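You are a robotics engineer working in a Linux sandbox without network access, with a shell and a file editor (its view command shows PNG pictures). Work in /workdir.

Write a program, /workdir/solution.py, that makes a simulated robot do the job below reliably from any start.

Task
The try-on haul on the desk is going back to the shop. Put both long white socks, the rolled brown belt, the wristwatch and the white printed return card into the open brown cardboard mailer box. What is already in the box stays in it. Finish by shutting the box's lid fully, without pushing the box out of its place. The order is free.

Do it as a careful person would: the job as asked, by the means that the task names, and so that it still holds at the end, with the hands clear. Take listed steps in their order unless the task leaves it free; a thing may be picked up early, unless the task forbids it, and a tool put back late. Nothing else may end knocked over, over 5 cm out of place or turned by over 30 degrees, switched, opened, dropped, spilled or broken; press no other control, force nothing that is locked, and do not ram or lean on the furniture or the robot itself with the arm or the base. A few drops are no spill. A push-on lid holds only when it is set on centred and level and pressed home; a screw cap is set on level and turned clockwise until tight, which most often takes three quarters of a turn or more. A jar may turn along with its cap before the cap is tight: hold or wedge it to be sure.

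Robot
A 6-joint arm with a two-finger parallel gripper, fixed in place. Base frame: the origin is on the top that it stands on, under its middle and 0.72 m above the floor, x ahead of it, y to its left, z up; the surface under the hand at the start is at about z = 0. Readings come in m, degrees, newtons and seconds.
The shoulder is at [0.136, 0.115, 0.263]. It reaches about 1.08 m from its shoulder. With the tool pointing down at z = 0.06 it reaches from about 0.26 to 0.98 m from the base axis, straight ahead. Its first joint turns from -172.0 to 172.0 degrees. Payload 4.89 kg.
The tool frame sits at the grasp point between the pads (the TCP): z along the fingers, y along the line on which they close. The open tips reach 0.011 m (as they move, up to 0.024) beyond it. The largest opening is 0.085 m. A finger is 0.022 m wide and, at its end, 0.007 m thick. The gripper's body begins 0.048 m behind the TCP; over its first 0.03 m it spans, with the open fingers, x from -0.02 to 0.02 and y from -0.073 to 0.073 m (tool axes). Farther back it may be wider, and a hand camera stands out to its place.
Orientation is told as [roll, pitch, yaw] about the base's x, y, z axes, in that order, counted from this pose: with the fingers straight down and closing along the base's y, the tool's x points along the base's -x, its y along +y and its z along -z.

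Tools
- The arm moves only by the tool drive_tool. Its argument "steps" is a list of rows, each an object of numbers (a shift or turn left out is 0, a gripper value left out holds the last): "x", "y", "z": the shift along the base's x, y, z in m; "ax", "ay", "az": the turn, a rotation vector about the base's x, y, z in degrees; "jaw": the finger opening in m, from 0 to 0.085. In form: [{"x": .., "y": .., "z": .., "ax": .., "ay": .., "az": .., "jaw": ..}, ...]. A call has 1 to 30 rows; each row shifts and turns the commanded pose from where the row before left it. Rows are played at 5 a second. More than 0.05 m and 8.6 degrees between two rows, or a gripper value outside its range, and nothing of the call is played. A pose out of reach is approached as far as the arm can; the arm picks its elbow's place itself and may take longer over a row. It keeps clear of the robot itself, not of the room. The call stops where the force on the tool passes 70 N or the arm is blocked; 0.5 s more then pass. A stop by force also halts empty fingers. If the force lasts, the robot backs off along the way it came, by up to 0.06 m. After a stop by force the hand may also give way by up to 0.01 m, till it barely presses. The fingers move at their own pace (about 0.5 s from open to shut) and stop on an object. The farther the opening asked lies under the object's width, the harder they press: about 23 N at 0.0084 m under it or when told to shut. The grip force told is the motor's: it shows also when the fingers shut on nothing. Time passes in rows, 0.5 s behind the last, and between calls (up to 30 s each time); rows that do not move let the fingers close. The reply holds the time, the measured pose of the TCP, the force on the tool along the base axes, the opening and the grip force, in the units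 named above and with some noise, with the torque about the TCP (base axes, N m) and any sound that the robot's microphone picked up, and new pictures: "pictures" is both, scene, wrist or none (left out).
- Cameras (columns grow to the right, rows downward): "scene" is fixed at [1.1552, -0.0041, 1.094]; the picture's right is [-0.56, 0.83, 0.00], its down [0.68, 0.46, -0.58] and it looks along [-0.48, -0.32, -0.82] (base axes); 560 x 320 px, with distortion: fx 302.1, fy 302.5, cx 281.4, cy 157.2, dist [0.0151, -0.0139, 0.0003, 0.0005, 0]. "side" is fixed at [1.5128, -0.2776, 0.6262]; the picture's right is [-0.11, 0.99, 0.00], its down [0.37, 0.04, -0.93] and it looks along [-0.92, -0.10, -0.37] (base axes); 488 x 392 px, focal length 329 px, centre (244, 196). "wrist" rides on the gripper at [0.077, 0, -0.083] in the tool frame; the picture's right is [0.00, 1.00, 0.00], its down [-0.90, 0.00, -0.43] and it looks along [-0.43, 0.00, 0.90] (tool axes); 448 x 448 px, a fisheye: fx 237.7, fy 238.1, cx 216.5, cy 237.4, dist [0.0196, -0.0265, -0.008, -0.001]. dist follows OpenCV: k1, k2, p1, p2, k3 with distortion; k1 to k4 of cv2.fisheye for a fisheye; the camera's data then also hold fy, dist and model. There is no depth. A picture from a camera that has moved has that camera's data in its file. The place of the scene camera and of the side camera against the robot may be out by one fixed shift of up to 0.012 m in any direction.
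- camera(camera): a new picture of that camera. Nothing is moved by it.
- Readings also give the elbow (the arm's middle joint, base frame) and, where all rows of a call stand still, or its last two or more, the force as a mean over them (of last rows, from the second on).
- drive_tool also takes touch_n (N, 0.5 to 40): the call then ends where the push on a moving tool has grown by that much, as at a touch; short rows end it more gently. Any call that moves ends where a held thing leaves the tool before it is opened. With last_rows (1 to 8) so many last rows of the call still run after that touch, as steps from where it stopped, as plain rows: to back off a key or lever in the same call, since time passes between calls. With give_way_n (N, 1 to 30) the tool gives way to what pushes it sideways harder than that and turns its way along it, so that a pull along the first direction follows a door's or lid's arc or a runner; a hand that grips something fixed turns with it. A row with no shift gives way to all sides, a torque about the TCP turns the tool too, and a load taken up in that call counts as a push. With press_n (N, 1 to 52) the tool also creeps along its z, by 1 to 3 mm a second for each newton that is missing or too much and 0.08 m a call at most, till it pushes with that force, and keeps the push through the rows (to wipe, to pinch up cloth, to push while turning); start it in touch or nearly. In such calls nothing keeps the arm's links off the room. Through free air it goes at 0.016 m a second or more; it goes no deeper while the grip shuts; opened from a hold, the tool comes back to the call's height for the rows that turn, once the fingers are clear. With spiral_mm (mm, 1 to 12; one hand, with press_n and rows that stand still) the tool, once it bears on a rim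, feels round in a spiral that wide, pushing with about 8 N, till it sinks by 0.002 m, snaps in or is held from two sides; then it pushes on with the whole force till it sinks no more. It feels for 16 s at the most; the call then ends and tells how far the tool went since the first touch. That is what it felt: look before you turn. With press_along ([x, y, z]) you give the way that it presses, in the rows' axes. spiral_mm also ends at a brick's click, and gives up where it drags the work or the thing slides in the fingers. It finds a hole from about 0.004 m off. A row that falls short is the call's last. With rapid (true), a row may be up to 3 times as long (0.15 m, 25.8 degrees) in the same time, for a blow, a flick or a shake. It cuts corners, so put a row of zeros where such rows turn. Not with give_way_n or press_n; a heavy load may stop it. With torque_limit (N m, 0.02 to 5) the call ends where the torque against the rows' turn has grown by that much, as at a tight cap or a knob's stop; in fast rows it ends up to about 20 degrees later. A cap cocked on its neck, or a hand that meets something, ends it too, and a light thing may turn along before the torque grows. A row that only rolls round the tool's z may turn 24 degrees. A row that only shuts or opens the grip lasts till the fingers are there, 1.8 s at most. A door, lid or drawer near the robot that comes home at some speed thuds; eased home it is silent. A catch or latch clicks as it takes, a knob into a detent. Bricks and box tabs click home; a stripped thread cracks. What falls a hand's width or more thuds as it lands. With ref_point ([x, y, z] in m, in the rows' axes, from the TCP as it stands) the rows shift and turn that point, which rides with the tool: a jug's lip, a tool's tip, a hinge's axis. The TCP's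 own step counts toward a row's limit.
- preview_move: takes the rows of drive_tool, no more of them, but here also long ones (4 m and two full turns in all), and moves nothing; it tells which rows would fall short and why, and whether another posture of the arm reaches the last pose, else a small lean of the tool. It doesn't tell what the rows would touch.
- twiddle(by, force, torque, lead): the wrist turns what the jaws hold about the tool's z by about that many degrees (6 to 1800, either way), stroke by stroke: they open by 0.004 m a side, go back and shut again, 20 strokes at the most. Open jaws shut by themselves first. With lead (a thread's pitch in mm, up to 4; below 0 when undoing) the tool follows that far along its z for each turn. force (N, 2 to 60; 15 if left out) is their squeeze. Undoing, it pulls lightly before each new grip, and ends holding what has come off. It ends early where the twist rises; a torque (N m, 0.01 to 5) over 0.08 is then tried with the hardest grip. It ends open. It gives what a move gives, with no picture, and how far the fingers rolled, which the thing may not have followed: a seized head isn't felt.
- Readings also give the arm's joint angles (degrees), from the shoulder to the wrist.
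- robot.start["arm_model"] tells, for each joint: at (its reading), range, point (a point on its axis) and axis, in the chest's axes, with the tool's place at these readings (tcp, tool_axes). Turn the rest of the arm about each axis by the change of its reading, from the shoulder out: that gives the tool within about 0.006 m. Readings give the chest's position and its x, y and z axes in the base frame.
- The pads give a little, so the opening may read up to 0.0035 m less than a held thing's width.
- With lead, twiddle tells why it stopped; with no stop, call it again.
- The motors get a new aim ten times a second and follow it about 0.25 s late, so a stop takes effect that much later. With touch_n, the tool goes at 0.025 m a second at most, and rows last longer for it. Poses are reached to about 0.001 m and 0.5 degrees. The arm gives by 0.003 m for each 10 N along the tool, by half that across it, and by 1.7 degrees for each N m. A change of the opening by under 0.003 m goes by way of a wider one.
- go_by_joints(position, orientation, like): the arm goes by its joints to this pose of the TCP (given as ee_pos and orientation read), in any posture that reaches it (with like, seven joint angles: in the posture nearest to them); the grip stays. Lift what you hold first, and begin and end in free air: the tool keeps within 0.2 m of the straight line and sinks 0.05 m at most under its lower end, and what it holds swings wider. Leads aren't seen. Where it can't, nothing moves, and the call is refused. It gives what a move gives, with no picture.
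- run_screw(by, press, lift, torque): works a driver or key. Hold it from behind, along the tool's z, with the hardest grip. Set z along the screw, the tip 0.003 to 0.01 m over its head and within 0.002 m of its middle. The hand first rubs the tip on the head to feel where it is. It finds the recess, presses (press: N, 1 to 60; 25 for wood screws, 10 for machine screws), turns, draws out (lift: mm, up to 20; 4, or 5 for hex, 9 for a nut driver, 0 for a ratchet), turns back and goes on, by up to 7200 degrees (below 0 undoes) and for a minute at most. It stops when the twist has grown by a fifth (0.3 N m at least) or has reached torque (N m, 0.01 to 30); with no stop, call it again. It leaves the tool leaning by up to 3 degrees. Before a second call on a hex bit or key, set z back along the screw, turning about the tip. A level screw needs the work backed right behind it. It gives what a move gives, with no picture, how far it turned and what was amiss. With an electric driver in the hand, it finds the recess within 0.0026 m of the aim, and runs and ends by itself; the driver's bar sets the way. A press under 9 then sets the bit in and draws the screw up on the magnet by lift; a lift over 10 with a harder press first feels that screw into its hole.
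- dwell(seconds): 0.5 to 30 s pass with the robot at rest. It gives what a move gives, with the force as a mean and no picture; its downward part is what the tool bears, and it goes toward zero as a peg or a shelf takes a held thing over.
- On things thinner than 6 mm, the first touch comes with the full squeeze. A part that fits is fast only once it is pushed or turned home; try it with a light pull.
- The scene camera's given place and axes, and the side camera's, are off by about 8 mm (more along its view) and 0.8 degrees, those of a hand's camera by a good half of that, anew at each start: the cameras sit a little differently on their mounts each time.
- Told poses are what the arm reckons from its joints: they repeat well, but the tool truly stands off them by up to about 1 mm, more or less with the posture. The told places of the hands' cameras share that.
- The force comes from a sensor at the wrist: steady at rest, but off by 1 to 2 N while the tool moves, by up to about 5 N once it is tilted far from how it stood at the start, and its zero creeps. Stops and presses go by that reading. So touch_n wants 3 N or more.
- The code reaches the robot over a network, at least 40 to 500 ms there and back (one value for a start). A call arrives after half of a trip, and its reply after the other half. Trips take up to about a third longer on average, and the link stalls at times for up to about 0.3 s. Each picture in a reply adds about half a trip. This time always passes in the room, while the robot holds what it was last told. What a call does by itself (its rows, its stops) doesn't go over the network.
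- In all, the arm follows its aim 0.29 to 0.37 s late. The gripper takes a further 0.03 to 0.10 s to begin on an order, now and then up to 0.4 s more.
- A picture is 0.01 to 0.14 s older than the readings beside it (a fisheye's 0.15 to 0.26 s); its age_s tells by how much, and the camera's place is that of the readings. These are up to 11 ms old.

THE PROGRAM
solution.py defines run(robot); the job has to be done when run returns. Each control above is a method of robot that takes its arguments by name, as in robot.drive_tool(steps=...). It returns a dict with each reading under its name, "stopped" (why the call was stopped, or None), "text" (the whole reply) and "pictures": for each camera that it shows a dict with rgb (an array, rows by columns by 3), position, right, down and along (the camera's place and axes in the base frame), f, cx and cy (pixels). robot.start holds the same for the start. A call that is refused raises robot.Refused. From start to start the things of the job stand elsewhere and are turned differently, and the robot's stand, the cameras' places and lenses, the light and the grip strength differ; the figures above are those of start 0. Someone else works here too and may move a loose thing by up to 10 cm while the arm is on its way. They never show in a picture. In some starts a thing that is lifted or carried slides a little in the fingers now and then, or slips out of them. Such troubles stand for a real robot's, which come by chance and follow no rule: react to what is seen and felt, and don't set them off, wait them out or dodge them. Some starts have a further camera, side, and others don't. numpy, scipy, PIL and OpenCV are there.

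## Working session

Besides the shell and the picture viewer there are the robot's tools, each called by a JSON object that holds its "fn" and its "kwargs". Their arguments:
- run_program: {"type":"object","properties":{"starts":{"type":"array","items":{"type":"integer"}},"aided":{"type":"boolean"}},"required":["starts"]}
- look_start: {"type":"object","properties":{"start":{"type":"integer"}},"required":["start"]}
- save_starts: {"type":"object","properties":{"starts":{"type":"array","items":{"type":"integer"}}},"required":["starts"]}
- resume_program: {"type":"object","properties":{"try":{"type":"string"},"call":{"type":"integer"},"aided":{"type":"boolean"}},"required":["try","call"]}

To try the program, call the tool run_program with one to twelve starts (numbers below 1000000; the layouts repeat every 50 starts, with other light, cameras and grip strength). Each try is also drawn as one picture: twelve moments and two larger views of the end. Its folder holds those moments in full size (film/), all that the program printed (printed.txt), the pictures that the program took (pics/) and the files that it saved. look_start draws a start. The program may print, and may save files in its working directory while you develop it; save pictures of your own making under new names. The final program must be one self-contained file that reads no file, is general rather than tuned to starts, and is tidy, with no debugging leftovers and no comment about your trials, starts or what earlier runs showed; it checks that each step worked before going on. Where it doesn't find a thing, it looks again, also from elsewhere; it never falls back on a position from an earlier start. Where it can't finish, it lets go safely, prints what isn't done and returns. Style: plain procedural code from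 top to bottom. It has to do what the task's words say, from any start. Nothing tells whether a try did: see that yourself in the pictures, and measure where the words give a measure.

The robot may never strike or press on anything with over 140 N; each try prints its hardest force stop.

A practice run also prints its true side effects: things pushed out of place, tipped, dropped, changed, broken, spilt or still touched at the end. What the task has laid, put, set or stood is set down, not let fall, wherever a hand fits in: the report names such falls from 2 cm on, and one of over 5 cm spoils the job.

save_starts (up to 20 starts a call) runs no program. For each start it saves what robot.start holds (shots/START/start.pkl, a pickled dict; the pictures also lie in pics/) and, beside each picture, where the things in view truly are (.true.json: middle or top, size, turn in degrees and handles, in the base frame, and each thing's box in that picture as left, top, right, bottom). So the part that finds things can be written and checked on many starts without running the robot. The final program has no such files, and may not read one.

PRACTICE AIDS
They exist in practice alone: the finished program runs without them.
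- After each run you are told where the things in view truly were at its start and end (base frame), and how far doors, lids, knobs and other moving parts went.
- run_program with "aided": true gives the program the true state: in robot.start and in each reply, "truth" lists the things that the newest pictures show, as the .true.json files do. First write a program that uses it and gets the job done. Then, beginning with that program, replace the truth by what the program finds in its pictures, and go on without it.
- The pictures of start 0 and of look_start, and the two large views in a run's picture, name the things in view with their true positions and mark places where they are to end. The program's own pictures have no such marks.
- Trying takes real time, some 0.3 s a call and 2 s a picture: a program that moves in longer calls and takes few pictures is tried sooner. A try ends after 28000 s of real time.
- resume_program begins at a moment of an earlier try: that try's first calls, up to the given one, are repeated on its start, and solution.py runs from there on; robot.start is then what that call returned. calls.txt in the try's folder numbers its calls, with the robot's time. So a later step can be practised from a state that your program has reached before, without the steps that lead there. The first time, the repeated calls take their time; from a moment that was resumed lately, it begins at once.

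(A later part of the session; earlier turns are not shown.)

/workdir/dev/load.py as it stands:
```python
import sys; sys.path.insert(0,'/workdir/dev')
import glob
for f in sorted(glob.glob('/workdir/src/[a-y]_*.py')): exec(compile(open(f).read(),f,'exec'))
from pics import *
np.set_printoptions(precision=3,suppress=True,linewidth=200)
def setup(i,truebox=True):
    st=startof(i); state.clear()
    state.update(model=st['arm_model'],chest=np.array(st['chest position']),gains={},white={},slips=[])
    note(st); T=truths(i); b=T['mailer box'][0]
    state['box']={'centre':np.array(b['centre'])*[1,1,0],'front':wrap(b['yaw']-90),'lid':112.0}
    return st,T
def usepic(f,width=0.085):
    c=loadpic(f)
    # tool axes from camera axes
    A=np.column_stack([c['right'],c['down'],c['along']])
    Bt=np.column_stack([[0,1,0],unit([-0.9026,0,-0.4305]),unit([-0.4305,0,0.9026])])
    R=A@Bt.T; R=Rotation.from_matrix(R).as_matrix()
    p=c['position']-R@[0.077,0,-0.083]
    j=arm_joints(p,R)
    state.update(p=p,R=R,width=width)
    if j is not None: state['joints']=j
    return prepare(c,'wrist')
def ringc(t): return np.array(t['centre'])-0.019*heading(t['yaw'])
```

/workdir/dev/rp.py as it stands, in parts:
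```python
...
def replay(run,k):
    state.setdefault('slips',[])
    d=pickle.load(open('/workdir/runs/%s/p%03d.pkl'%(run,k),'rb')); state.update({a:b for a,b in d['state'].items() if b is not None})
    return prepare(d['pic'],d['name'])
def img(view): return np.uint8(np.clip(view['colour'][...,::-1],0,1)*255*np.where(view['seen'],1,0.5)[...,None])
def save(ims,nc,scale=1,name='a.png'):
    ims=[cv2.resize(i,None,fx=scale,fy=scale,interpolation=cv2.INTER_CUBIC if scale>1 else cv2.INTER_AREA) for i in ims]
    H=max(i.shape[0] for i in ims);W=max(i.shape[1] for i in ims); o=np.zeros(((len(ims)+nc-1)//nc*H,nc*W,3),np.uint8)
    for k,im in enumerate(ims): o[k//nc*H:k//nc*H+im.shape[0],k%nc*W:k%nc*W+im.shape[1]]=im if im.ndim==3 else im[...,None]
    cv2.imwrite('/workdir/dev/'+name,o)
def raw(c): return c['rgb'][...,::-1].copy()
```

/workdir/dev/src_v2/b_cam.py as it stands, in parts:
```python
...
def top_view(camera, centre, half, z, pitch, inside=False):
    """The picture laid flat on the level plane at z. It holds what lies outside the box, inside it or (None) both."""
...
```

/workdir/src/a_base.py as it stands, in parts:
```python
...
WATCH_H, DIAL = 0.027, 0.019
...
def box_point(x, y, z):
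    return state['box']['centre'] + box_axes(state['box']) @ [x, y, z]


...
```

```bash
cd /workdir; cat src/d_seek.py src/e_pack.py
```

```text
# ---------------------------------------------------------------- looking round

def view_of(point, distance):
    """Aim the open hand at a point from about this far and take a picture."""
    outward = unit(at_height(point, 0))
    swings = (0, 40, -40) if radius(point) > 0.42 else (100, -100, 140, -140)
    for back in (distance, distance + 0.08, distance + 0.16):
        for lean in (0, 12, -12, 24, -24, 36, 48):
            for swing in swings:
                R = hand(turn(UP, swing) @ outward, lean, outward)
                if usable(point - back * R[:, 2], R, OPEN, 0.03):
                    travel(point - back * R[:, 2], R, OPEN)
                    return look()
    raise Mishap('there is no way to look at that place')


def view_inside():
    """Look into the box from above, and note where it stands."""
    camera = view_of(box_point(-0.02, 0, 0), 0.26)
    box = fit_box([camera], state['box'], 0.008, 0.004)[1]
    if radius(box['centre'] - state['box']['centre']) > 0.02:
        state['box'] = box
    state['inside'] = camera
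    return camera


def view_lid():
    """Look along the hinge, which shows how far the lid is open."""
    along = box_axes(state['box'])[:, 0]
    travel(box_point(-BOX_X - 0.14, 0, 0.38), hand(along, 25), OPEN)
    camera = look()
    state['box']['lid'] = lid_angle(camera, np.arange(0.0, 135, 3))
    score, state['box'] = fit_box([camera], state['box'], 0.016, 0.002, fit_lid=True)
    return score, camera


def find_box():
    """Find the box in the first pictures, or else with the hand turned elsewhere, and confirm it from close by."""
    pictures = state['robot'].start['pictures']
    cameras = [prepare(pictures[name], name) for name in ('wrist', 'scene')]
    for swing in (0, -50, 100, -150):
        if swing:
            about = turn(UP, swing)
            if arm_joints(about @ state['p'], about @ state['R']) is None:
                continue
            play(rows_through([(turn(UP, swing * k / 20) @ state['p'], turn(UP, swing * k / 20) @ state['R'], None)
                               for k in range(1, 21)]))
            cameras = [look(), look('scene')]
        score, state['box'] = guess_box(cameras)
        if score > 0.4:
            score, camera = view_lid()
            if score > 0.6:
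                state['views'] = [camera, cameras[0]]
                state['box'] = fit_box([camera, view_inside()], state['box'], 0.004, 0.002, fit_lid=True)[1]
                return
    raise Mishap('the box was not found')


def nearest(things, point):
    return min(things, key=lambda thing: radius(thing['p'] - point), default=None)


def confirm(kind, point):
    """Take a close look at a place; return the thing if it is there or near by."""
    camera = view_of(at_height(point, 0), 0.28 if kind == 'sock' else 0.18)
    things = FINDERS[kind](camera, point, 0.4 if kind == 'sock' else 0.17)
    thing = nearest([thing for thing in things if thing['score'] > SURE[kind]], point)
    return thing and {**thing, 'camera': camera}


def desk_spots():
    """Places round the box from which the desk within reach is seen."""
    spots = [box_point(x, y, 0) for x, y in ((-0.42, 0.3), (-0.08, 0.36), (-0.42, -0.08), (-0.66, 0.08), (0.16, 0.36),
                                                  (-0.52, 0.46), (-0.26, 0.4))]
    return [spot for spot in spots if 0.25 < radius(spot) < 1.1]


def seek(kind, hints=()):
    """Find a thing on the desk: where it was last, where earlier pictures show it, then from all round the box."""
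    sources = [('place', hint) for hint in hints] + [('picture', camera) for camera in state['views']]
    for source, value in sources + [('spot', spot) for spot in desk_spots()]:
        try:
            if source == 'place':
                guesses = [value]
            else:
                camera = view_of(value, 0.3) if source == 'spot' else value
                things = FINDERS[kind](camera, at_height(camera['position'] + 0.3 * camera['along'], 0), 0.6)
                guesses = [thing['p'] for thing in things
                           if thing['score'] > 0.75 * SURE[kind] and 0.15 < radius(thing['p']) < 1.15]
            for guess in guesses[:2]:
                thing = confirm(kind, guess)
                if thing:
                    return thing
        except Mishap as mishap:
            print('while looking for the %s: %s' % (kind, mishap))
    return None


# ---------------------------------------------------------------- room in the box

def patch(centre, axis, length, width):
    """Points spread over an oblong."""
    along, across = np.meshgrid(np.linspace(-length / 2, length / 2, 7), np.linspace(-width / 2, width / 2, 5))
    return centre + along.reshape(-1, 1) * axis + across.reshape(-1, 1) * np.cross(UP, axis)


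def crowding(points, soft=1.0):
    """For sets of points: the part that is not on the box's bare floor or the dark garment; white counts as `soft`."""
    view = top_view(state['inside'], state['box']['centre'], 0.28, BED + 0.012, 0.004, inside=True)
    r, _, b = cv2.split(view['colour'])
    white = cv2.dilate(cv2.morphologyEx(np.uint8(pale(view, 0.25)), cv2.MORPH_OPEN, disc(view, 0.008)), disc(view, 0.006))
    bare = is_cardboard(view['colour']) | (b > 1.25 * r)
    hard = cv2.morphologyEx(np.uint8(view['seen'] & ~bare & (white == 0)), cv2.MORPH_OPEN, disc(view, 0.004))
    taken = np.maximum(cv2.dilate(hard, disc(view, 0.012)), soft * white)
    taken[(np.abs(in_box_frame(view['points'])[..., :2]) > (BOX_X - 0.02, BOX_Y - 0.02)).any(-1)] = 1
    return sample(view, taken, points, 1).mean(-1)


def box_spots():
    return np.array([box_point(x, y, BED) for x in np.arange(-0.14, 0.15, 0.01) for y in np.arange(-0.12, 0.125, 0.01)])


def within_reach(p, R):
    wrist = p - 0.24 * R[:, 2]
    return np.hypot(wrist[..., 0], wrist[..., 1]) < 1.0


def check_hold(kind):
    least, most = HELD_WIDTH[kind]
    if not least < state['width'] < most:
        raise Mishap('the fingers do not hold it (opening %.4f)' % state['width'])
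    state['lifted'] = True


def close_fingers():
    play([{'jaw': float(width)} for width in np.linspace(state['width'], 0, 6)[1:]] + [{}])


def lower_until_touch(p, expected):
    """Lower the hand until it, or what it holds, rests on something; an early touch is felt for twice."""
    for _ in range(2):
        if not move(p, step=0.005, touch=4) or state['p'][2] < expected + 0.008:
            return


# ---------------------------------------------------------------- the belt and the watch

def tips_at(aim, R, width, height):
    """The TCP on the tool's axis through `aim` that has the lowest corner of a fingertip at this height."""
    lowest = -tip_reach(width) * R[2, 2] + 0.011 * abs(R[2, 0]) + (width / 2 + 0.006) * abs(R[2, 1])
    return aim + R[:, 2] * (height + lowest - aim[2]) / R[2, 2]


def rigid_poses(kind, thing, R):
    """The TCP for the last look, above the grip and at the grip: on the belt's buckle or across the watch's case."""
    aim, clear = thing['p'] + 0.021 * UP, HEIGHT[kind] + 0.012
    last_look = tips_at(aim, R, OPEN, clear)
    if kind == 'belt':
        aim = aim + thing['buckle'] + (0.026 + 0.014 * abs(R[:, 2] @ thing['axis'])) * thing['axis']
    return last_look, tips_at(aim, R, APPROACH[kind], clear), tips_at(aim, R, APPROACH[kind] - 0.025, 0.004)


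def footprint(kind, thing):
    """Points under the thing and under the fingers that hold it, counted from its middle."""
    if kind == 'belt':
        return np.vstack([patch(np.zeros(3), thing['axis'], 0.08, 0.08),
                          patch(thing['buckle'] + 0.024 * thing['axis'], thing['axis'], 0.03, 0.05)])
    return np.vstack([patch(np.zeros(3), thing['axis'], 0.09, 0.04), patch(np.zeros(3), thing['axis'], 0.025, 0.08)])


def best_landing(kind, points, offset, R):
    """Where in the box a held thing can be set down level: cost, TCP and tool axes."""
    spots, turns = box_spots(), [turn(UP, angle) for angle in range(0, 360, 15)]
    cost = 0.3 * crowding(np.array([spots[:, None] + points @ about.T for about in turns]))
    cost += np.linalg.norm(spots - box_point(*WANTED[kind], BED), axis=1)
    cost += [np.where(within_reach(spots + about @ offset, about @ R), 0, 9) for about in turns]
    for index in np.argsort(cost, axis=None)[:300]:
        k, spot = np.unravel_index(index, cost.shape)
        p, axes = spots[spot] + turns[k] @ offset, turns[k] @ R
        if usable(p - 0.015 * UP, axes, RELEASE[kind]) and usable(at_height(p, CARRY), axes, RELEASE[kind]):
            return cost[k, spot], p, axes
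    return None


def plan_rigid(kind, thing):
    """The hand's axes for the grip, and the landing, that need the least lean and meet the fewest things."""
    plans = []
    for lean in (0, 8, 16, 24, 32):
        if plans and min(plan[0] for plan in plans) < 0.015 + 0.001 * lean:
            break
        choices = [hand(s * thing['axis'], lean, turn(UP, angle) @ thing['axis'])
                   for s in (1, -1) for angle in range(0, 360 if lean else 1, 30)]
        for R in sorted(choices, key=lambda R: abs(R[2, 1]) - 0.01 * R[:, 0] @ state['R'][:, 0]):
            last_look, above, grip = rigid_poses(kind, thing, R)
            stops = (grip, APPROACH[kind]), (last_look, OPEN), (grip + LIFT * UP, APPROACH[kind])
            if within_reach(grip, R) and all(usable(p, R, width, 0.01) for p, width in stops):
                level = Rotation.align_vectors([at_height(R[:, 1], 0)], [R[:, 1]])[0].as_matrix()
                landing = best_landing(kind, footprint(kind, thing), level @ (grip - thing['p']), level @ R)
                if landing:
                    plans.append((landing[0] + 0.001 * lean + 0.2 * abs(R[2, 1]), R, landing[1], landing[2]))
                break
    return min(plans, key=lambda plan: plan[0])[1:] if plans else None


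def slide(poses, step):
    """Keep the fingertips pressed on what they touch while they go through the poses, then lift them off."""
    rows = rows_through([(at_height(p, state['p'][2]), R, None) for p, R in poses], step, 6)
    try:
        play([{}] * 2 + rows, press_n=6, press_along=[0, 0, -1])
    finally:
        clear = state['p'] + 0.012 * UP
        try:
            move(clear, step=0.0041)
        except Mishap:
            move(clear, step=0.0041)


def draw_clear(kind, thing):
    """Press the fingertips on a thing that lies where it cannot be taken, and slide it towards the open desk."""
    width, top = (0.056 if kind == 'belt' else 0.0), thing['p'] + HEIGHT[kind] * UP
    ways = [box_point(x, y, 0) - thing['p'] for x, y in ((-0.12, 0.36), (-0.36, 0.34), (-0.38, -0.05))]
    way = 0.07 * unit(min(ways, key=radius))
    for angle in range(0, 360, 30):
        R = least_lean([top + 0.02 * UP, top + 0.05 * UP, top + 0.02 * UP + way], heading(angle), width)
        if R is not None:
            p = tips_at(top, R, width, top[2])
            travel(p + 0.03 * UP, R, width)
            if move(p - 0.01 * UP, R, step=0.004, touch=3):
                slide([(p + way, R)], 0.01)
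            return


def look_closely(kind, thing, R):
    """Find the thing again with the open fingers just above it."""
    p = rigid_poses(kind, thing, R)[0]
    travel(p + 0.025 * UP, R, OPEN)
    if move(p, R, step=0.005, touch=8):
        raise Mishap('the fingers met something above it')
    found = FINDERS[kind](look(), thing['p'], 0.15)
    seen = nearest([one for one in found if one['score'] > 0.7 * SURE[kind]], thing['p'])
    if seen is None or radius(seen['p'] - thing['p']) > 0.03:
        raise Mishap('it is no longer where it was')
    return seen


def locate(kind, thing, R):
    """Look from two opposite sides, so that the error of the camera's mount cancels out."""
    rolls = [R @ turn(UP, angle) for angle in (180, 155, -155, 130, -130)]
    rolls = [axes for axes in rolls if usable(rigid_poses(kind, thing, axes)[0], axes, OPEN, 0.01)]
    looks = [look_closely(kind, thing, axes) for axes in rolls[:1] + [R]]
    return {**max(looks, key=lambda seen: seen['score']), 'p': np.mean([seen['p'] for seen in looks], 0)}


def take(kind, thing, R):
    """Lower the fingers round the thing, a little aside if one of them comes down on it, and close them."""
    _, above, grip = rigid_poses(kind, thing, R)
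    along, across = thing['axis'], np.cross(UP, thing['axis'])
    for shift in (0 * along, 0.006 * along, 0.003 * along + 0.007 * across, 0.003 * along - 0.007 * across):
        move(above + shift, R, APPROACH[kind], step=0.03)
        if not move(grip + shift, R, step=0.005, touch=5) or state['p'][2] < grip[2] + 0.005:
            close_fingers()
            check_hold(kind)
            state['way back'] = [(state['p'] + LIFT * UP, R, None), (state['p'], R, None), (state['p'], R, RELEASE[kind])]
            return
    raise Mishap('a finger comes down on something')


def carry_to_wall(middle):
    """Lift the thing a little and keep it that low up to the box's wall."""
    p, R = state['p'] + LIFT * UP, state['R']
    way = box_point(*np.clip(in_box_frame(middle), (-BOX_X, -BOX_Y, 0), (BOX_X, BOX_Y, 0))) - at_height(middle, 0)
    stops = [p + distance * unit(way) for distance in np.arange(0.02, radius(way) - 0.09, 0.02)]
    stops = list(takewhile(lambda stop: usable(stop, R, state['width'], 0.03), stops))
    play(rows_through([(stop, R, None) for stop in [p] + stops], 0.0201))


def pack_rigid(kind, thing):
    """Take the belt or the watch, carry it over the wall and set it down by touch."""
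    for _ in range(3):
        plan = plan_rigid(kind, thing)
        if plan is None:
            draw_clear(kind, thing)
            raise Mishap('it lay where the hand cannot grip it')
        R, landing, landing_axes = plan
        before, thing = thing, locate(kind, thing, R)
        if abs(thing['axis'] @ before['axis']) > 0.985:
            break
    take(kind, thing, R)
    carry_to_wall(thing['p'])
    check_hold(kind)
    travel(at_height(landing, CARRY), landing_axes, step=0.03, height=CARRY)
    move(landing + 0.045 * UP, landing_axes, step=0.02)
    lower_until_touch(landing - (BED + 0.005) * UP, landing[2])
    check_hold(kind)
    state['way back'] = None
    set_fingers(RELEASE[kind])
    move(state['p'] - 0.05 * landing_axes[:, 2], step=0.02)


# ---------------------------------------------------------------- the socks

def sock_lane(bend, hang):
    """Poses that lay a hanging sock flat along the box, drawing it towards the robot; its ends lie `bend` aside."""
    along, front = box_axes(state['box'])[:, :2].T
    lanes = np.arange(-0.105, 0.11, 0.015)
    cost = crowding(np.array([patch(box_point(-0.03, y, 0), along, 0.2, 0.08) for y in lanes])) + 1.2 * lanes
    fold = 0.7 * (hang - HANG)
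    way = (fold, hang + 0.14), (fold, hang + 0.03), (0, HANG + 0.02), (0.09, 0.1), (0.17, 0.055)
    for lane in lanes[np.argsort(cost)] + 0.02 * bend:
        for x in np.arange(0.1, 0.0, -0.02):
            points = [box_point(x - back, lane, z) for back, z in way]
            axes = list(takewhile(lambda R: R is not None, (least_lean([p], -front, 0.04) for p in points)))
            if len(axes) == len(points):
                return [(p, R, None) for p, R in zip(points, axes)]
    raise Mishap('no place was found for it in the box')


def sock_grip(sock):
    """Where and how to pinch: at the middle and along the sock if that can be reached, else as near to it as can be."""
    across = np.cross(UP, sock['axis'])
    across = across if (sock['line'].mean(0) - sock['p']) @ across >= 0 else -across
    others = sorted(sock['line'][4:-4:3], key=lambda p: radius(p - sock['p']))
    for p in [sock['p']] + [at_height(p, sock['p'][2]) for p in others]:
        for angle in (0, 180, 45, 225, -45, 135, 90, 270):
            R = least_lean([p + (0.03 if p[2] > 0 else 0.012) * UP], turn(UP, angle) @ across, OPEN)
            if R is not None:
                return p, R, np.cos(np.radians(angle))
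    raise Mishap('no grip was found that the arm can reach')


def raised(p, height, facing):
    """A pose at this height over p, leaning or further from the base if need be."""
    for shift in np.arange(0, 0.25, 0.04):
        q = at_height(p + shift * unit(at_height(p, 0)), height)
        R = least_lean([q], facing, 0.01)
        if R is not None:
            return q, R, None
    raise Mishap('it cannot be lifted there')


def pinch_cloth(point, R):
    """Press the open fingertips on the cloth and sweep them together just above the surface under it."""
    low = tips_at(point, R, OPEN, point[2] + 0.002)
    move(low, R, step=0.005, touch=12)
    height = point[2] + max(state['p'][2] - low[2], 0.002)
    play(rows_through([(tips_at(point, R, width, height), R, width) for width in np.linspace(OPEN, 0, 6)]) + [{}])


def pack_sock(_, sock):
    """Pinch a fold across the sock's middle, lift it clear and lay it down doubled."""
    p, R, bend = sock_grip(sock)
    hang = HANG if sock['length'] > 0.3 and radius(p - sock['p']) < 0.01 else SOCK_LENGTH
    lift = [raised(p, height, -R[:, 0]) for height in (HANG, hang + 0.14)]
    lane = sock_lane(bend, hang)
    travel(p + 0.055 * UP, R, OPEN)
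    views = [top_view(camera, p, 0.09, p[2] + SOCK_H, 0.003) for camera in (sock['camera'], look())]
    both = views[0]['seen'] & views[1]['seen']
    if p[2] == 0 and (pale(views[0], 0.25) != pale(views[1], 0.25))[both].sum() > 0.2 * both.sum():
        raise Mishap('it is no longer where it was')
    pinch_cloth(p, R)
    check_hold('sock')
    state['way back'] = [lift[0], (state['p'] + 0.02 * UP, R, None)]
    play(rows_through(lift, 0.03))
    check_hold('sock')
    travel(*lane[0], step=0.03)
    play([{}] * 2 + rows_through(lane[1:], 0.02))
    check_hold('sock')
    state['way back'] = None
    set_fingers(0.04)
    move(state['p'] + 0.12 * UP, step=0.03)
```

```bash
cd /workdir; cat src/f_card.py src/g_lid.py src/z_run.py; cat dev/dbg.py dev/rp.py dev/ed.py dev/mk.py dev/reg.py
```

```text
# ---------------------------------------------------------------- the card

def pinch_pose(edge_point, inward):
    """The level hand with its fingertips above and below the part of the card that overhangs the desk."""
    for side in (1, -1):
        R = hand(side * np.cross(UP, inward), 88, inward)
        p = edge_point - 0.042 * inward - 0.001 * UP
        if all(usable(q, R, 0.04) for q in (p, p - 0.07 * inward, p - 0.07 * inward + 0.15 * UP, p + 0.25 * UP)):
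            return p, R
    return None


def sliding_pose(middle, axis, roll=0):
    """Two fingertips on the card, a little behind its middle, with the hand rolled by this much against it."""
    return middle - 0.012 * axis + tip_reach(0.035) * UP, hand(turn(UP, roll) @ axis)


def can_slide(stops, roll):
    """Whether the upright hand can take the card through the stops, each a middle and a direction."""
    wrist = None
    for (p, axis), (q, next_axis) in zip(stops, stops[1:]):
        for k in np.linspace(0, 1, 4):
            joints = arm_joints(*sliding_pose(p + k * (q - p), unit(axis + k * (next_axis - axis)), roll))
            if joints is None or box_clearance(joints, 0.035) < 0.012 or (wrist and abs(joints[6] - wrist) > 90):
                return False
            wrist = joints[6]
    return True


def card_route(card):
    """The clearest way to slide the card to the desk's edge: its stops, the hand's roll and the edge there."""
    for spot in desk_spots():
        camera = view_of(spot, 0.32)
        edge = desk_edge(camera, spot, 0.4)
        if edge:
            break
    else:
        raise Mishap("the desk's edge was not found")
    out, along = edge['out'], np.cross(UP, edge['out'])
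    axis = card['axis'] if card['axis'] @ out >= 0 else -card['axis']
    foot = card['p'] + ((edge['p'] - card['p']) @ out) * out
    views = [top_view(one, (card['p'] + foot) / 2, 0.5, 0.0, 0.004) for one in (camera, card['camera'])]
    view = views[0]
    clear = (views[0]['seen'] & is_desk(views[0]['colour'])) | (views[1]['seen'] & is_desk(views[1]['colour']))
    blocked = (views[0]['seen'] | views[1]['seen']) & ~clear & ((view['points'] - foot) @ out < -0.015)
    blocked &= np.linalg.norm(view['points'] - card['p'], axis=-1) > 0.082
    blocked = cv2.morphologyEx(np.uint8(blocked), cv2.MORPH_OPEN, np.ones((2, 2), np.uint8)) > 0
    blocked |= (np.abs(in_box_frame(view['points'])[..., :2]) < (BOX_X + 0.03, BOX_Y + 0.03)).all(-1)
    room = cv2.distanceTransform(np.uint8(~blocked), cv2.DIST_L2, 5) * view['pitch']
    room = np.minimum(room, np.linalg.norm(view['points'], axis=-1) - STEADY + 0.1)
    routes = []
    for shift in np.arange(-0.3, 0.31, 0.02):
        goal = foot + shift * along
        if radius(goal) < STEADY - 0.02 or pinch_pose(goal, -out) is None or not usable(*sliding_pose(goal, out), OPEN):
            continue
        short = goal - (CARD_L / 2 + 0.025) * out
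        for aside in np.arange(-0.15, 0.16, 0.03) if radius(short - card['p']) > 0.2 else [0]:
            via = card['p'] + 0.3 * (short - card['p']) + aside * along
            way = np.vstack([np.linspace(card['p'], via, 12), np.linspace(via, short, 24), np.linspace(short, goal, 4)])
            cost = 1000 * np.mean(np.maximum(0.1 - sample(view, room, way), 0) ** 2) + 0.1 * (abs(shift) + abs(aside))
            routes.append((cost, [(card['p'], axis), (via, axis), (0.45 * via + 0.55 * short, out), (short, out)], goal))
    rolls = [roll for roll in (0, 180, 90, -90) if usable(card['p'] + 0.04 * UP, hand(turn(UP, roll) @ axis), OPEN)]
    for _, stops, goal in sorted(routes, key=lambda route: route[0])[:150]:
        for roll in rolls:
            if can_slide(stops, roll):
                return stops, roll, {'p': goal, 'out': out}
    return None


def card_from_above(p, axis, roll=0):
    """Hold the open hand just over the card and find it again."""
    for height in (0.06, 0.1):
        travel(at_height(p, height), hand(turn(UP, roll) @ axis), OPEN, height=0.1)
        camera = look()
        card = nearest([card for card in find_cards(camera, p, 0.17) if card['score'] > 0.7], p)
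        if card is not None and radius(card['p'] - p) < 0.06:
            return {**card, 'axis': card['axis'] * np.sign(card['axis'] @ axis), 'camera': camera}
    raise Mishap('it is no longer where it was')


def slide_card(card, stops, roll=0):
    """Press two fingertips on the card and take it through the stops."""
    p, R = sliding_pose(card['p'], card['axis'], roll)
    move(p + 0.008 * UP, R, 0.035, step=0.02)
    if not move(p - 0.008 * UP, R, step=0.002, touch=3) or state['p'][2] > p[2] + 0.005:
        raise Mishap('the fingertips did not come down on it')
    slide([sliding_pose(middle, axis, roll) for middle, axis in stops], 0.02)


def bring_to_edge(card):
    """Slide the card until it overhangs the desk's edge. Tell where it crosses the edge, and its direction."""
    route = card_route(card)
    if route is None:
        draw_clear('card', card)
        raise Mishap('it lay where the hand cannot slide it')
    stops, roll, edge = route
    out, aim = edge['out'], stops[-1][0]
    if radius(card['p'] - edge['p'] + 0.04 * out) < 0.05 and stops[0][1] @ out > 0.96:
        aim = card['p']
    else:
        slide_card(card_from_above(*stops[0], roll), stops[1:], roll)
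    for tolerance in (0.005, 0.005, 0.005, 0.007, 0.009, 0.011):
        card = card_from_above(aim, out)
        seen = desk_edge(card['camera'], aim, 0.2)
        if seen and seen['out'] @ out > 0.99:
            edge['p'] = edge['p'] + ((seen['p'] - edge['p']) @ out) * out
        aim = edge['p'] - (CARD_L / 2 - OVERHANG) * out
        lacking = (aim - card['p']) @ out
        if -0.007 < lacking < tolerance and card['axis'] @ out > 1 - tolerance:
            return card['p'] + (CARD_L / 2 - OVERHANG + max(lacking - 0.003, 0)) * card['axis'], card['axis']
        slide_card(card, [(aim, out)])
    raise Mishap('it does not follow the fingertips')


def card_landing():
    """Where the card's far edge is to touch down in the box, with nothing hard under the card or the hand."""
    along, front = box_axes(state['box'])[:, :2].T
    spots = box_spots()
    cost = crowding(spots[:, None] + patch(-0.03 * along, along, CARD_L + 0.07, CARD_W), soft=0.05)
    cost += np.linalg.norm(spots - box_point(*WANTED['card'], BED), axis=1)
    for spot in spots[np.argsort(cost)[:200]]:
        far_edge = spot + CARD_L / 2 * along
        for side in (1, -1):
            poses = laying_poses(far_edge, along, side * np.cross(UP, along))
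            if all(usable(p, R, width or 0.002, 0.008) for p, R, width in poses[:2] + poses[-3:]):
                return poses
    raise Mishap('no place was found for it in the box')


def laying_poses(far_edge, along, facing):
    """The far edge touches first; then the fingers open, and the lower one lets the near end down."""
    R = hand(facing, 52, along)
    start = far_edge - (CARD_L - 0.007) * R[:, 2]
    poses = [(at_height(start, 0.23), R, None), (start + 0.03 * UP, R, None), (start, R, None)]
    for lean, width, slope, distance in ((52, 0.014, 38, 0.097), (46, 0.03, 31, 0.102), (38, 0.045, 22, 0.108),
                                         (32, 0.05, 14, 0.114), (28, 0.05, 9, 0.122), (28, 0.05, 8, 0.138)):
        R = hand(facing, lean, along)
        tip = far_edge + distance * (np.sin(np.radians(slope)) * UP - np.cos(np.radians(slope)) * along)
        poses.append((tip - tip_reach(width) * R[:, 2] + width / 2 * R[:, 1] * np.sign(R[2, 1]), R, width))
    return poses + [(poses[-1][0] + 0.1 * UP, R, 0.05)]


def pack_card(_, card):
    """Slide the card to the desk's edge, pinch it where it overhangs and lay it in the box."""
    laying = card_landing()
    edge_point, out = bring_to_edge(card)
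    pinch = pinch_pose(edge_point, -out)
    if pinch is None:
        draw_clear('card', {'p': edge_point - 0.03 * out})
        raise Mishap('it lay where the hand cannot grip it')
    p, R = pinch
    travel(p + 0.07 * out, R, 0.04)
    if move(p, R, step=0.005, touch=6):
        move(p + 0.07 * out)
        raise Mishap("the fingers met something at the desk's edge")
    close_fingers()
    if state['width'] < HELD_WIDTH['card'][0]:
        play(rows_through([(p, R, 0.04), (p + 0.07 * out, R, None)], 0.015))
        raise Mishap('the fingers missed it')
    state['way back'] = [(p + 0.06 * UP, R, None), (p, R, None), (p, R, 0.04), (p + 0.07 * out, R, None)]
    check_hold('card')
    play(rows_through([(p + 0.035 * UP, R, None), (p + 0.1 * UP - 0.05 * out, R, None)], 0.015))
    check_hold('card')
    travel(*laying[0], step=0.03, height=0.23)
    move(*laying[1], step=0.02)
    check_hold('card')
    state['way back'] = None
    play(rows_through(laying[2:-1], 0.008, 4))
    move(*laying[-1], step=0.02)


# ---------------------------------------------------------------- the lid

def lid_pose(angle, x):
    """The open hand pointing along the hinge, with the lid's side edge and its flap between the fingers."""
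    axes = box_axes(state['box'])
    along, outward, top = (axes @ lid_axes(angle)).T
    z = unit(along - 0.5 * outward[2] * outward - 0.25 * max(top[2], 0) * top)
    y = -unit(top - z * (top @ z)) * np.linalg.det(axes)
    return box_point(*HINGE) + x * along + 0.29 * outward - 0.02 * top, np.column_stack([np.cross(y, z), y, z])


def let_lid_down():
    """Line the fingers up with the lid's edge, lead it round its hinge and slip them out just above the wall."""
    beside, within = -BOX_X - 0.1, -BOX_X + 0.028
    for _ in range(3):
        angle = state['box']['lid']
        travel(*lid_pose(angle, beside), OPEN)
        state['box']['lid'] = lid_angle(look(), np.arange(angle - 15, angle + 15, 0.5))
        if abs(state['box']['lid'] - angle) < 2:
            break
    angle = state['box']['lid']
    move(*lid_pose(angle, -BOX_X - 0.04), step=0.02)
    if move(*lid_pose(angle, within), step=0.005, touch=4):
        move(*lid_pose(angle, beside), step=0.02)
        raise Mishap("the fingers met the lid's edge")
    try:
        play(rows_through([lid_pose(a, within) + (None,) for a in np.linspace(angle, 16, int(angle / 3))[1:]]))
        state['box']['lid'] = 0.0
    finally:
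        move(state['p'] - 0.1 * box_axes(state['box'])[:, 0], step=0.01)


def press_lid(force):
    """Press the lid's front edge down with the fingertips; tell how high it then stands over the wall."""
    ajar = LID_LENGTH * np.sin(np.radians(state['box']['lid']))
    state['box']['lid'] = 0.0
    along = box_axes(state['box'])[:, 0]
    spot = box_point(-0.06, BOX_Y - 0.03, BOX_H)
    R = least_lean([spot + 0.05 * UP, spot + 0.15 * UP], along, 0.0)
    if R is None:
        raise Mishap('its front edge is out of reach')
    p = tips_at(spot, R, 0.0, BOX_H)
    travel(p + (0.06 + ajar) * UP, R, 0.0, height=0.26 + ajar)
    move(p - 0.01 * UP, R, step=0.004, touch=force)
    gap = state['p'][2] - p[2]
    move(p + (0.12 + ajar) * UP, R)
    return gap


def shut_lid():
    """Let the lid down, see that it is down and feel that it is home."""
    for force in (6, 6, 12, 18):
        try:
            view_lid()
            if state['box']['lid'] > 25:
                let_lid_down()
            elif press_lid(force) < 0.007:
                return True
        except Mishap as mishap:
            print('the lid: %s' % mishap)
    return False


# ---------------------------------------------------------------- the job

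LEAST_AREA = {'sock': 0.005, 'belt': 0.0015, 'watch': 0.0006, 'card': 0.0015}
PACKERS = {'sock': pack_sock, 'belt': pack_rigid, 'watch': pack_rigid, 'card': pack_card}


def let_go():
    """Put back whatever the hand still holds, open it and lift it."""
    way_back, state['way back'] = state['way back'], None
    try:
        if way_back and state['width'] > HELD_WIDTH['card'][0]:
            travel(*way_back[0], step=0.03, height=max(state['p'][2], CARRY))
            play(rows_through(way_back[1:], 0.01))
        set_fingers(min(state['width'] + 0.025, OPEN))
        move(at_height(state['p'], max(state['p'][2], CARRY)), step=0.03)
    except Mishap as mishap:
        print('while letting go: %s' % mishap)


def arrived(kind, before):
    """Look into the box: does it hold something of this size that the picture `before` did not show?"""
    views = [top_view(camera, state['box']['centre'], 0.28, BED + 0.015, 0.003, True) for camera in (before, view_inside())]
    both = views[0]['seen'] & views[1]['seen']
    old, new = (np.log(cv2.GaussianBlur(view['colour'], (0, 0), 1.0) + 0.05) for view in views)
    changed = both & (np.abs(new - old - np.median((new - old)[both], 0)).max(-1) > 0.35)
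    area = cv2.morphologyEx(np.uint8(changed), cv2.MORPH_OPEN, disc(views[0], 0.004)).sum() * views[0]['pitch'] ** 2
    return area > LEAST_AREA[kind]


def pack(kind):
    """Put one thing into the box, finding it anew after each mishap. Tell where it is in the end."""
    hints, before, draped = [], state['inside'], None
    state['lifted'] = False
    for attempt in range(8):
        thing = draped or seek(kind, hints)
        if thing is None:
            return 'nowhere to be seen'
        hints, draped = [thing['p']], None
        try:
            PACKERS[kind](kind, thing)
        except Mishap as mishap:
            print('the %s: %s' % (kind, mishap))
            hints.insert(0, state['p'])
            if state['lifted'] and kind == 'watch':
                state['slips'] += hints
            let_go()
        try:
            if state['lifted']:
                inside = arrived(kind, before)
                draped = draped_sock(before, state['inside']) if kind == 'sock' and attempt < 5 else None
                if inside and not draped:
                    return 'in the box'
        except Mishap as mishap:
            print('while looking into the box: %s' % mishap)
            let_go()
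    return 'still outside'


def run(robot):
    state.update({'robot': robot, 'model': robot.start['arm_model'], 'chest': np.array(robot.start['chest position']),
                  'gains': {}, 'white': {}, 'way back': None, 'slips': []})
    note(robot.start)
    left = [(kind, 'still outside') for kind in ('sock', 'sock', 'belt', 'watch', 'card')]
    shut = False
    try:
        find_box()
        for _ in range(2):
            for entry in list(left):
                place = pack(entry[0])
                left.remove(entry)
                if place != 'in the box':
                    left.append((entry[0], place))
        if all(place != 'still outside' for _, place in left):
            shut = shut_lid()
    except Mishap as mishap:
        print('stopped: %s' % mishap)
        let_go()
    for kind, place in left:
        print('not done: the %s is %s' % (kind, place))
    print('the lid is shut' if shut else 'not done: the lid is not shut')


# ---- dev log
import sys as _sys, pickle as _pickle, time as _time
np.set_printoptions(precision=3, suppress=True, linewidth=200)
_log = open('log.txt', 'w')
def _L(*a): print(*a, file=_log, flush=True)
def _bf(p): return in_box_frame(p) if 'box' in state else p
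_note = note
_n = [0]
def note(reply):
    r = _note(reply)
    f = _sys._getframe(1); names = []
    while f and len(names) < 6:
        if f.f_code.co_name not in ('play', 'move', 'w', '_wrapped'): names.append('%s:%d' % (f.f_code.co_name, f.f_lineno))
        f = f.f_back
    _L('#%d' % _n[0], r['time'], _bf(state['p']), 'tilt %.0f' % np.degrees(np.arccos(np.clip(-state['R'][2, 2], -1, 1))), 'F', r['contact_force'], 'w', r['width'], names[:2], (r.get('stopped') or '')[:110])
    _n[0] += 1
    return r
_prepare = prepare
_k = [0]
def prepare(picture, name):
    c = _prepare(picture, name)
    _k[0] += 1
    _L('  pic', _k[0], name, 'white %.0f' % state['white'].get(name, 0))
    _pickle.dump({'pic': {k: v for k, v in picture.items()}, 'name': name, 'state': {k: state.get(k) for k in ('p', 'R', 'width', 'joints', 'box', 'gains', 'white', 'model', 'chest')}}, open('p%03d.pkl' % _k[0], 'wb'))
    if name == 'wrist' and _k[0] > 2: _n[0] += 1
    return c
def _wrap(name, fn):
    def w(*a, **k):
        r = fn(*a, **k)
        _L('   ', name, [(_bf(t['p'])[:2], round(float(t['score']), 3), round(azimuth(t['axis'] @ box_axes(state['box'])))) for t in r])
        return r
    return w
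for _kind in list(FINDERS): FINDERS[_kind] = _wrap(_kind, FINDERS[_kind])
find_cards = FINDERS['card']
_fit = fit_box
def fit_box(cameras, box, size, least, fit_lid=False):
    r = _fit(cameras, box, size, least, fit_lid)
    if least < 0.01: _L('    box %.2f' % r[0], r[1]['centre'][:2], round(r[1]['front'], 1), r[1]['lid'])
    return r
_edge = desk_edge
def desk_edge(*a):
    r = _edge(*a)
    _L('    edge', r and (_bf(r['p'])[:2], round(azimuth(r['out'] @ box_axes(state['box'])), 1)))
    return r
from load import *
import pickle
def replay(run,k):
    state.setdefault('slips',[])
    d=pickle.load(open('/workdir/runs/%s/p%03d.pkl'%(run,k),'rb')); state.update({a:b for a,b in d['state'].items() if b is not None})
    return prepare(d['pic'],d['name'])
def img(view): return np.uint8(np.clip(view['colour'][...,::-1],0,1)*255*np.where(view['seen'],1,0.5)[...,None])
def save(ims,nc,scale=1,name='a.png'):
    ims=[cv2.resize(i,None,fx=scale,fy=scale,interpolation=cv2.INTER_CUBIC if scale>1 else cv2.INTER_AREA) for i in ims]
    H=max(i.shape[0] for i in ims);W=max(i.shape[1] for i in ims); o=np.zeros(((len(ims)+nc-1)//nc*H,nc*W,3),np.uint8)
    for k,im in enumerate(ims): o[k//nc*H:k//nc*H+im.shape[0],k%nc*W:k%nc*W+im.shape[1]]=im if im.ndim==3 else im[...,None]
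    cv2.imwrite('/workdir/dev/'+name,o)
def raw(c): return c['rgb'][...,::-1].copy()
def sub(f,a,b):
    p='/workdir/src/'+f; s=open(p).read(); assert s.count(a)==1,(f,s.count(a),a); open(p,'w').write(s.replace(a,b))
def func(f,name,new):
    """replace a top-level function"""
    import re
    p='/workdir/src/'+f; s=open(p).read()
    m=re.search(r'^def %s\(.*?(?=^\n\n\S|\Z)'%name,s,re.S|re.M); assert m,name
    open(p,'w').write(s[:m.start()]+new.strip('\n')+'\n'+s[m.end():] if new else s[:m.start()]+s[m.end()+2:])
import pickle,os,sys
def make(run,k,body):
    d=pickle.load(open('/workdir/runs/%s/p%03d.pkl'%(run,k),'rb'))['state']
    s=''.join(open('/workdir/src/'+f).read() for f in sorted(os.listdir('/workdir/src')))
    s+='''

def run(robot):
    state.update({'robot': robot, 'gains': {}, 'white': {}, 'slips': [], 'way back': None, 'views': [], 'model': %r, 'chest': np.array(%r)})
    state['box'] = {'centre': np.array(%r), 'front': %r, 'lid': 112.0}
    state['gains']['wrist'] = np.array(%r, np.float32)
    np.set_printoptions(precision=4, suppress=True)
    note(robot.start)
''' % (d['model'], d['chest'].tolist(), d['box']['centre'].tolist(), float(d['box']['front']), d['gains']['wrist'].tolist())
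    open('/workdir/solution.py','w').write(s+body)
from rp import *
import sys,glob,re
kind=sys.argv[1]
for run in sys.argv[2:]:
    out=[]
    for f in sorted(glob.glob('/workdir/runs/%s/p0*.pkl'%run))[2:]:
        k=int(f[-7:-4]); c=replay(run,k)
        if 'model' not in c or state['R'][2,2]>-0.7 or state['width']<0.08: continue
        z=state['p'][2]
        aim=state['p']-state['R'][:,2]*z/state['R'][2,2]
        r=FINDERS[kind](c,aim,0.17) if z<0.2 else FINDERS[kind](c,at_height(c['position']+0.3*c['along'],0),0.6)
        out+=['%d@%.2f(%.2f,%.2f)=%.2f'%(k,z,*in_box_frame(t['p'])[:2],t['score']) for t in r]
    print(run,' '.join(out))
```

```bash
cd /workdir; ls runs | tail -30; ls runs/021_start30 | head -20; head -50 runs/021_start30/log.txt | cut -c1-200
```

```text
015_start9
016_start11
016_start12
016_start13
016_start14
016_start4
016_start8
017_start8
018_start13
018_start14
018_start16
018_start17
018_start18
018_start19
018_start4
018_start8
019_start8
020_start8
021_start20
021_start21
021_start22
021_start23
021_start24
021_start25
021_start26
021_start27
021_start28
021_start29
021_start30
021_start31
calls.txt
film
film.png
log.txt
p001.pkl
p002.pkl
p003.pkl
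p004.pkl
p005.pkl
p006.pkl
p007.pkl
p008.pkl
p009.pkl
p010.pkl
p011.pkl
p012.pkl
p013.pkl
p014.pkl
p015.pkl
p016.pkl
#0 0.0 [0.332 0.201 0.624] tilt 0 F [0.0, 0.0, 0.0] w 0.0852 ['run:1460', '<module>:74'] 
  pic 1 wrist white 225
  pic 2 scene white 242
    box 0.75 [0.84  0.262] 132.5 112.5
#1 3.8 [-0.34  0.    0.38] tilt 25 F [-1.5, -1.4, 0.4] w 0.0852 ['travel:286', 'view_lid:822'] 
#2 4.8 [-0.34  0.    0.38] tilt 25 F [-1.4, -1.4, 0.1] w 0.0852 ['look:391', 'view_lid:823'] 
  pic 3 wrist white 247
    box 0.80 [0.833 0.267] 133.5 114.0
#4 8.4 [-0.02  0.    0.26] tilt 0 F [-0.2, -1.4, 1.0] w 0.0852 ['travel:286', 'view_of:804'] 
#5 9.4 [-0.02 -0.    0.26] tilt 0 F [-0.4, -1.3, 0.4] w 0.0852 ['look:391', 'view_of:805'] 
  pic 4 wrist white 260
    box 0.77 [0.827 0.271] 134.5 114.0
    box 0.78 [0.831 0.271] 134.5 116.5
    sock [(array([-0.38,  0.1 ]), 1.0, -138), (array([ 0.466, -0.126]), 0.416, -168)]
#7 12.7 [-0.38  0.1   0.28] tilt 0 F [-0.2, -1.1, 0.6] w 0.0852 ['travel:286', 'view_of:804'] 
#8 13.7 [-0.38  0.1   0.28] tilt 0 F [-0.3, -0.7, 0.4] w 0.0852 ['look:391', 'view_of:805'] 
  pic 5 wrist white 206
    sock [(array([-0.384,  0.1  ]), 1.0, -134), (array([-0.55 ,  0.136]), 0.997, 46)]
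#10 16.1 [-0.384  0.1    0.055] tilt 0 F [0.2, -0.9, 1.0] w 0.0852 ['travel:286', 'pack_sock:1147'] 
#11 17.1 [-0.384  0.1    0.055] tilt 0 F [0.0, -1.4, 1.0] w 0.0852 ['look:391', 'pack_sock:1148'] 
  pic 6 wrist white 184
#13 20.2 [-0.384  0.1    0.018] tilt 0 F [-0.9, -0.4, 5.6] w 0.0857 ['pinch_cloth:1136', 'pack_sock:1152'] stopped in row 9: the force on the tool changed by as much as was asked; the commanded pose n
#14 23.4 [-0.384  0.099  0.03 ] tilt 0 F [-0.2, -0.5, 8.4] w 0.0083 ['pinch_cloth:1138', 'pack_sock:1152'] 
#15 26.4 [-0.385  0.101  0.327] tilt 0 F [-0.1, -0.7, 0.0] w 0.0083 ['pack_sock:1155', 'pack:1438'] 
#16 31.8 [ 0.1   -0.085  0.331] tilt 24 F [-1.7, -2.0, 0.1] w 0.0083 ['travel:286', 'pack_sock:1157'] 
#17 37.1 [-0.068 -0.085  0.058] tilt 0 F [2.2, 2.5, 5.2] w 0.0083 ['pack_sock:1158', 'pack:1438'] 
#18 39.0 [-0.068 -0.085  0.058] tilt 0 F [-1.4, -1.2, 2.3] w 0.0405 ['set_fingers:238', 'pack_sock:1161'] 
#19 40.5 [-0.07  -0.085  0.176] tilt 0 F [-0.1, -1.0, 0.1] w 0.0405 ['pack_sock:1162', 'pack:1438'] 
#20 43.1 [-0.021  0.001  0.26 ] tilt 0 F [-0.6, -1.0, 0.2] w 0.0852 ['travel:286', 'view_of:804'] 
#21 44.1 [-0.021  0.001  0.26 ] tilt 0 F [-0.5, -1.5, -0.1] w 0.0852 ['look:391', 'view_of:805'] 
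  pic 7 wrist white 238
    box 0.74 [0.827 0.271] 134.5 116.5
    sock [(array([-0.38,  0.1 ]), 1.0, -138), (array([ 0.466, -0.126]), 0.416, -168)]
#23 47.2 [-0.38   0.099  0.279] tilt 0 F [0.0, -0.2, 0.5] w 0.0852 ['travel:286', 'view_of:804'] 
#24 48.2 [-0.38   0.099  0.28 ] tilt 0 F [0.2, -0.9, 0.2] w 0.0852 ['look:391', 'view_of:805'] 
  pic 8 wrist white 207
    sock [(array([-0.55 ,  0.136]), 1.0, 42)]
#26 51.1 [-0.55   0.137  0.056] tilt 8 F [-0.1, -0.8, 1.6] w 0.0852 ['travel:286', 'pack_sock:1147'] 
#27 52.1 [-0.55   0.137  0.056] tilt 8 F [-0.2, -0.7, 1.2] w 0.0852 ['look:391', 'pack_sock:1148'] 
  pic 9 wrist white 231
#29 55.1 [-0.548  0.135  0.018] tilt 8 F [-0.7, -1.0, 6.1] w 0.0852 ['pinch_cloth:1136', 'pack_sock:1152'] stopped in row 9: the force on the tool changed by as much as was asked; the commanded pose n
#30 58.6 [-0.547  0.133  0.031] tilt 8 F [-0.7, -0.4, 7.8] w 0.0083 ['pinch_cloth:1138', 'pack_sock:1152'] 
#31 61.6 [-0.523  0.108  0.327] tilt 24 F [0.2, 0.0, 0.4] w 0.0083 ['pack_sock:1155', 'pack:1438'] 
#32 67.9 [0.1   0.035 0.331] tilt 16 F [-0.5, -1.0, 0.0] w 0.0083 ['travel:286', 'pack_sock:1157'] 
#33 73.0 [-0.069  0.035  0.056] tilt 0 F [1.2, 1.5, 3.0] w 0.0083 ['pack_sock:1158', 'pack:1438'] 
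#34 74.7 [-0.07   0.035  0.055] tilt 0 F [-0.5, -1.2, 1.7] w 0.0405 ['set_fingers:238', 'pack_sock:1161'] 
#35 76.2 [-0.07   0.035  0.176] tilt 0 F [-0.7, -1.0, 0.3] w 0.0405 ['pack_sock:1162', 'pack:1438'] 
#36 78.9 [-0.02   0.     0.259] tilt 0 F [-0.6, -0.3, 0.1] w 0.0852 ['travel:286', 'view_of:804'] 
#37 79.9 [-0.02   0.     0.259] tilt 0 F [-0.2, -0.4, -0.4] w 0.0852 ['look:391', 'view_of:805'] 
  pic 10 wrist white 221
```

```bash
cd /workdir; grep -n "pic 14" -A28 runs/021_start30/log.txt | cut -c1-200; cd dev; cat > t.py <<'E'
from rp import *
ims=[]
for k in (15,16,17):
    c=replay('021_start30',k); ims.append(raw(c))
for k in (15,16,17):
    c=replay('021_start30',k)
    v=top_view(c,box_point(-0.424,0.488,0),0.11,WATCH_H,0.0005); ims.append(img(v))
save(ims,3)
E
python3 t.py
```

```text
79:  pic 14 wrist white 241
80-    box 0.70 [0.827 0.271] 134.5 116.5
81-    watch [(array([0.362, 0.215]), 0.421, -65)]
82-    watch [(array([-0.418,  0.492]), 0.443, -15)]
83-#62 135.2 [-0.418  0.492  0.18 ] tilt 0 F [-0.1, -0.6, 0.7] w 0.0852 ['travel:286', 'view_of:804'] 
84-#63 136.2 [-0.418  0.492  0.18 ] tilt 0 F [0.2, -0.5, 0.6] w 0.0852 ['look:391', 'view_of:805'] 
85-  pic 15 wrist white 256
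86-    watch [(array([-0.424,  0.488]), 0.709, 17)]
87-#65 140.8 [-0.425  0.488  0.075] tilt 0 F [0.3, -1.2, 0.4] w 0.0852 ['travel:286', 'look_closely:1028'] 
88-#66 142.8 [-0.424  0.488  0.05 ] tilt 0 F [0.3, -0.9, 0.1] w 0.0852 ['look_closely:1029', 'locate:1042'] 
89-#67 143.8 [-0.424  0.488  0.05 ] tilt 0 F [0.3, -0.4, 0.2] w 0.0852 ['look:391', 'look_closely:1031'] 
90-  pic 16 wrist white 260
91-    watch [(array([-0.422,  0.49 ]), 0.722, -115)]
92-#69 150.7 [-0.424  0.487  0.075] tilt 0 F [-0.6, -0.2, 1.0] w 0.0852 ['travel:286', 'look_closely:1028'] 
93-#70 152.4 [-0.424  0.488  0.05 ] tilt 0 F [0.1, -1.0, 0.6] w 0.0852 ['look_closely:1029', 'locate:1042'] 
94-#71 153.4 [-0.424  0.488  0.05 ] tilt 0 F [0.0, -1.0, 0.8] w 0.0852 ['look:391', 'look_closely:1031'] 
95-  pic 17 wrist white 260
96-    watch []
97-#73 154.9 [-0.424  0.488  0.05 ] tilt 0 F [-0.3, -1.1, 0.9] w 0.0852 ['set_fingers:238', 'let_go:1412'] 
98-#74 156.7 [-0.424  0.488  0.17 ] tilt 0 F [0.2, -0.8, 0.3] w 0.0852 ['let_go:1413', 'pack:1444'] 
99-#75 163.5 [-0.424  0.488  0.179] tilt 0 F [-0.1, -0.5, -0.4] w 0.0852 ['travel:286', 'view_of:804'] 
100-#76 165.7 [-0.424  0.488  0.181] tilt 0 F [-0.3, -0.7, -0.2] w 0.0852 ['travel:286', 'view_of:804'] 
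101-#77 166.7 [-0.424  0.488  0.181] tilt 0 F [-0.2, -0.9, 0.0] w 0.0852 ['look:391', 'view_of:805'] 
102-  pic 18 wrist white 236
103-    watch [(array([-0.424,  0.488]), 0.746, 18)]
104-#79 171.1 [-0.424  0.488  0.075] tilt 0 F [-0.4, -1.3, 0.8] w 0.0852 ['travel:286', 'look_closely:1028'] 
105-#80 173.1 [-0.423  0.488  0.05 ] tilt 0 F [-0.3, -0.6, 1.3] w 0.0852 ['look_closely:1029', 'locate:1042'] 
106-#81 174.1 [-0.423  0.488  0.05 ] tilt 0 F [-0.3, -0.4, 0.9] w 0.0852 ['look:391', 'look_closely:1031'] 
107-  pic 19 wrist white 260
```

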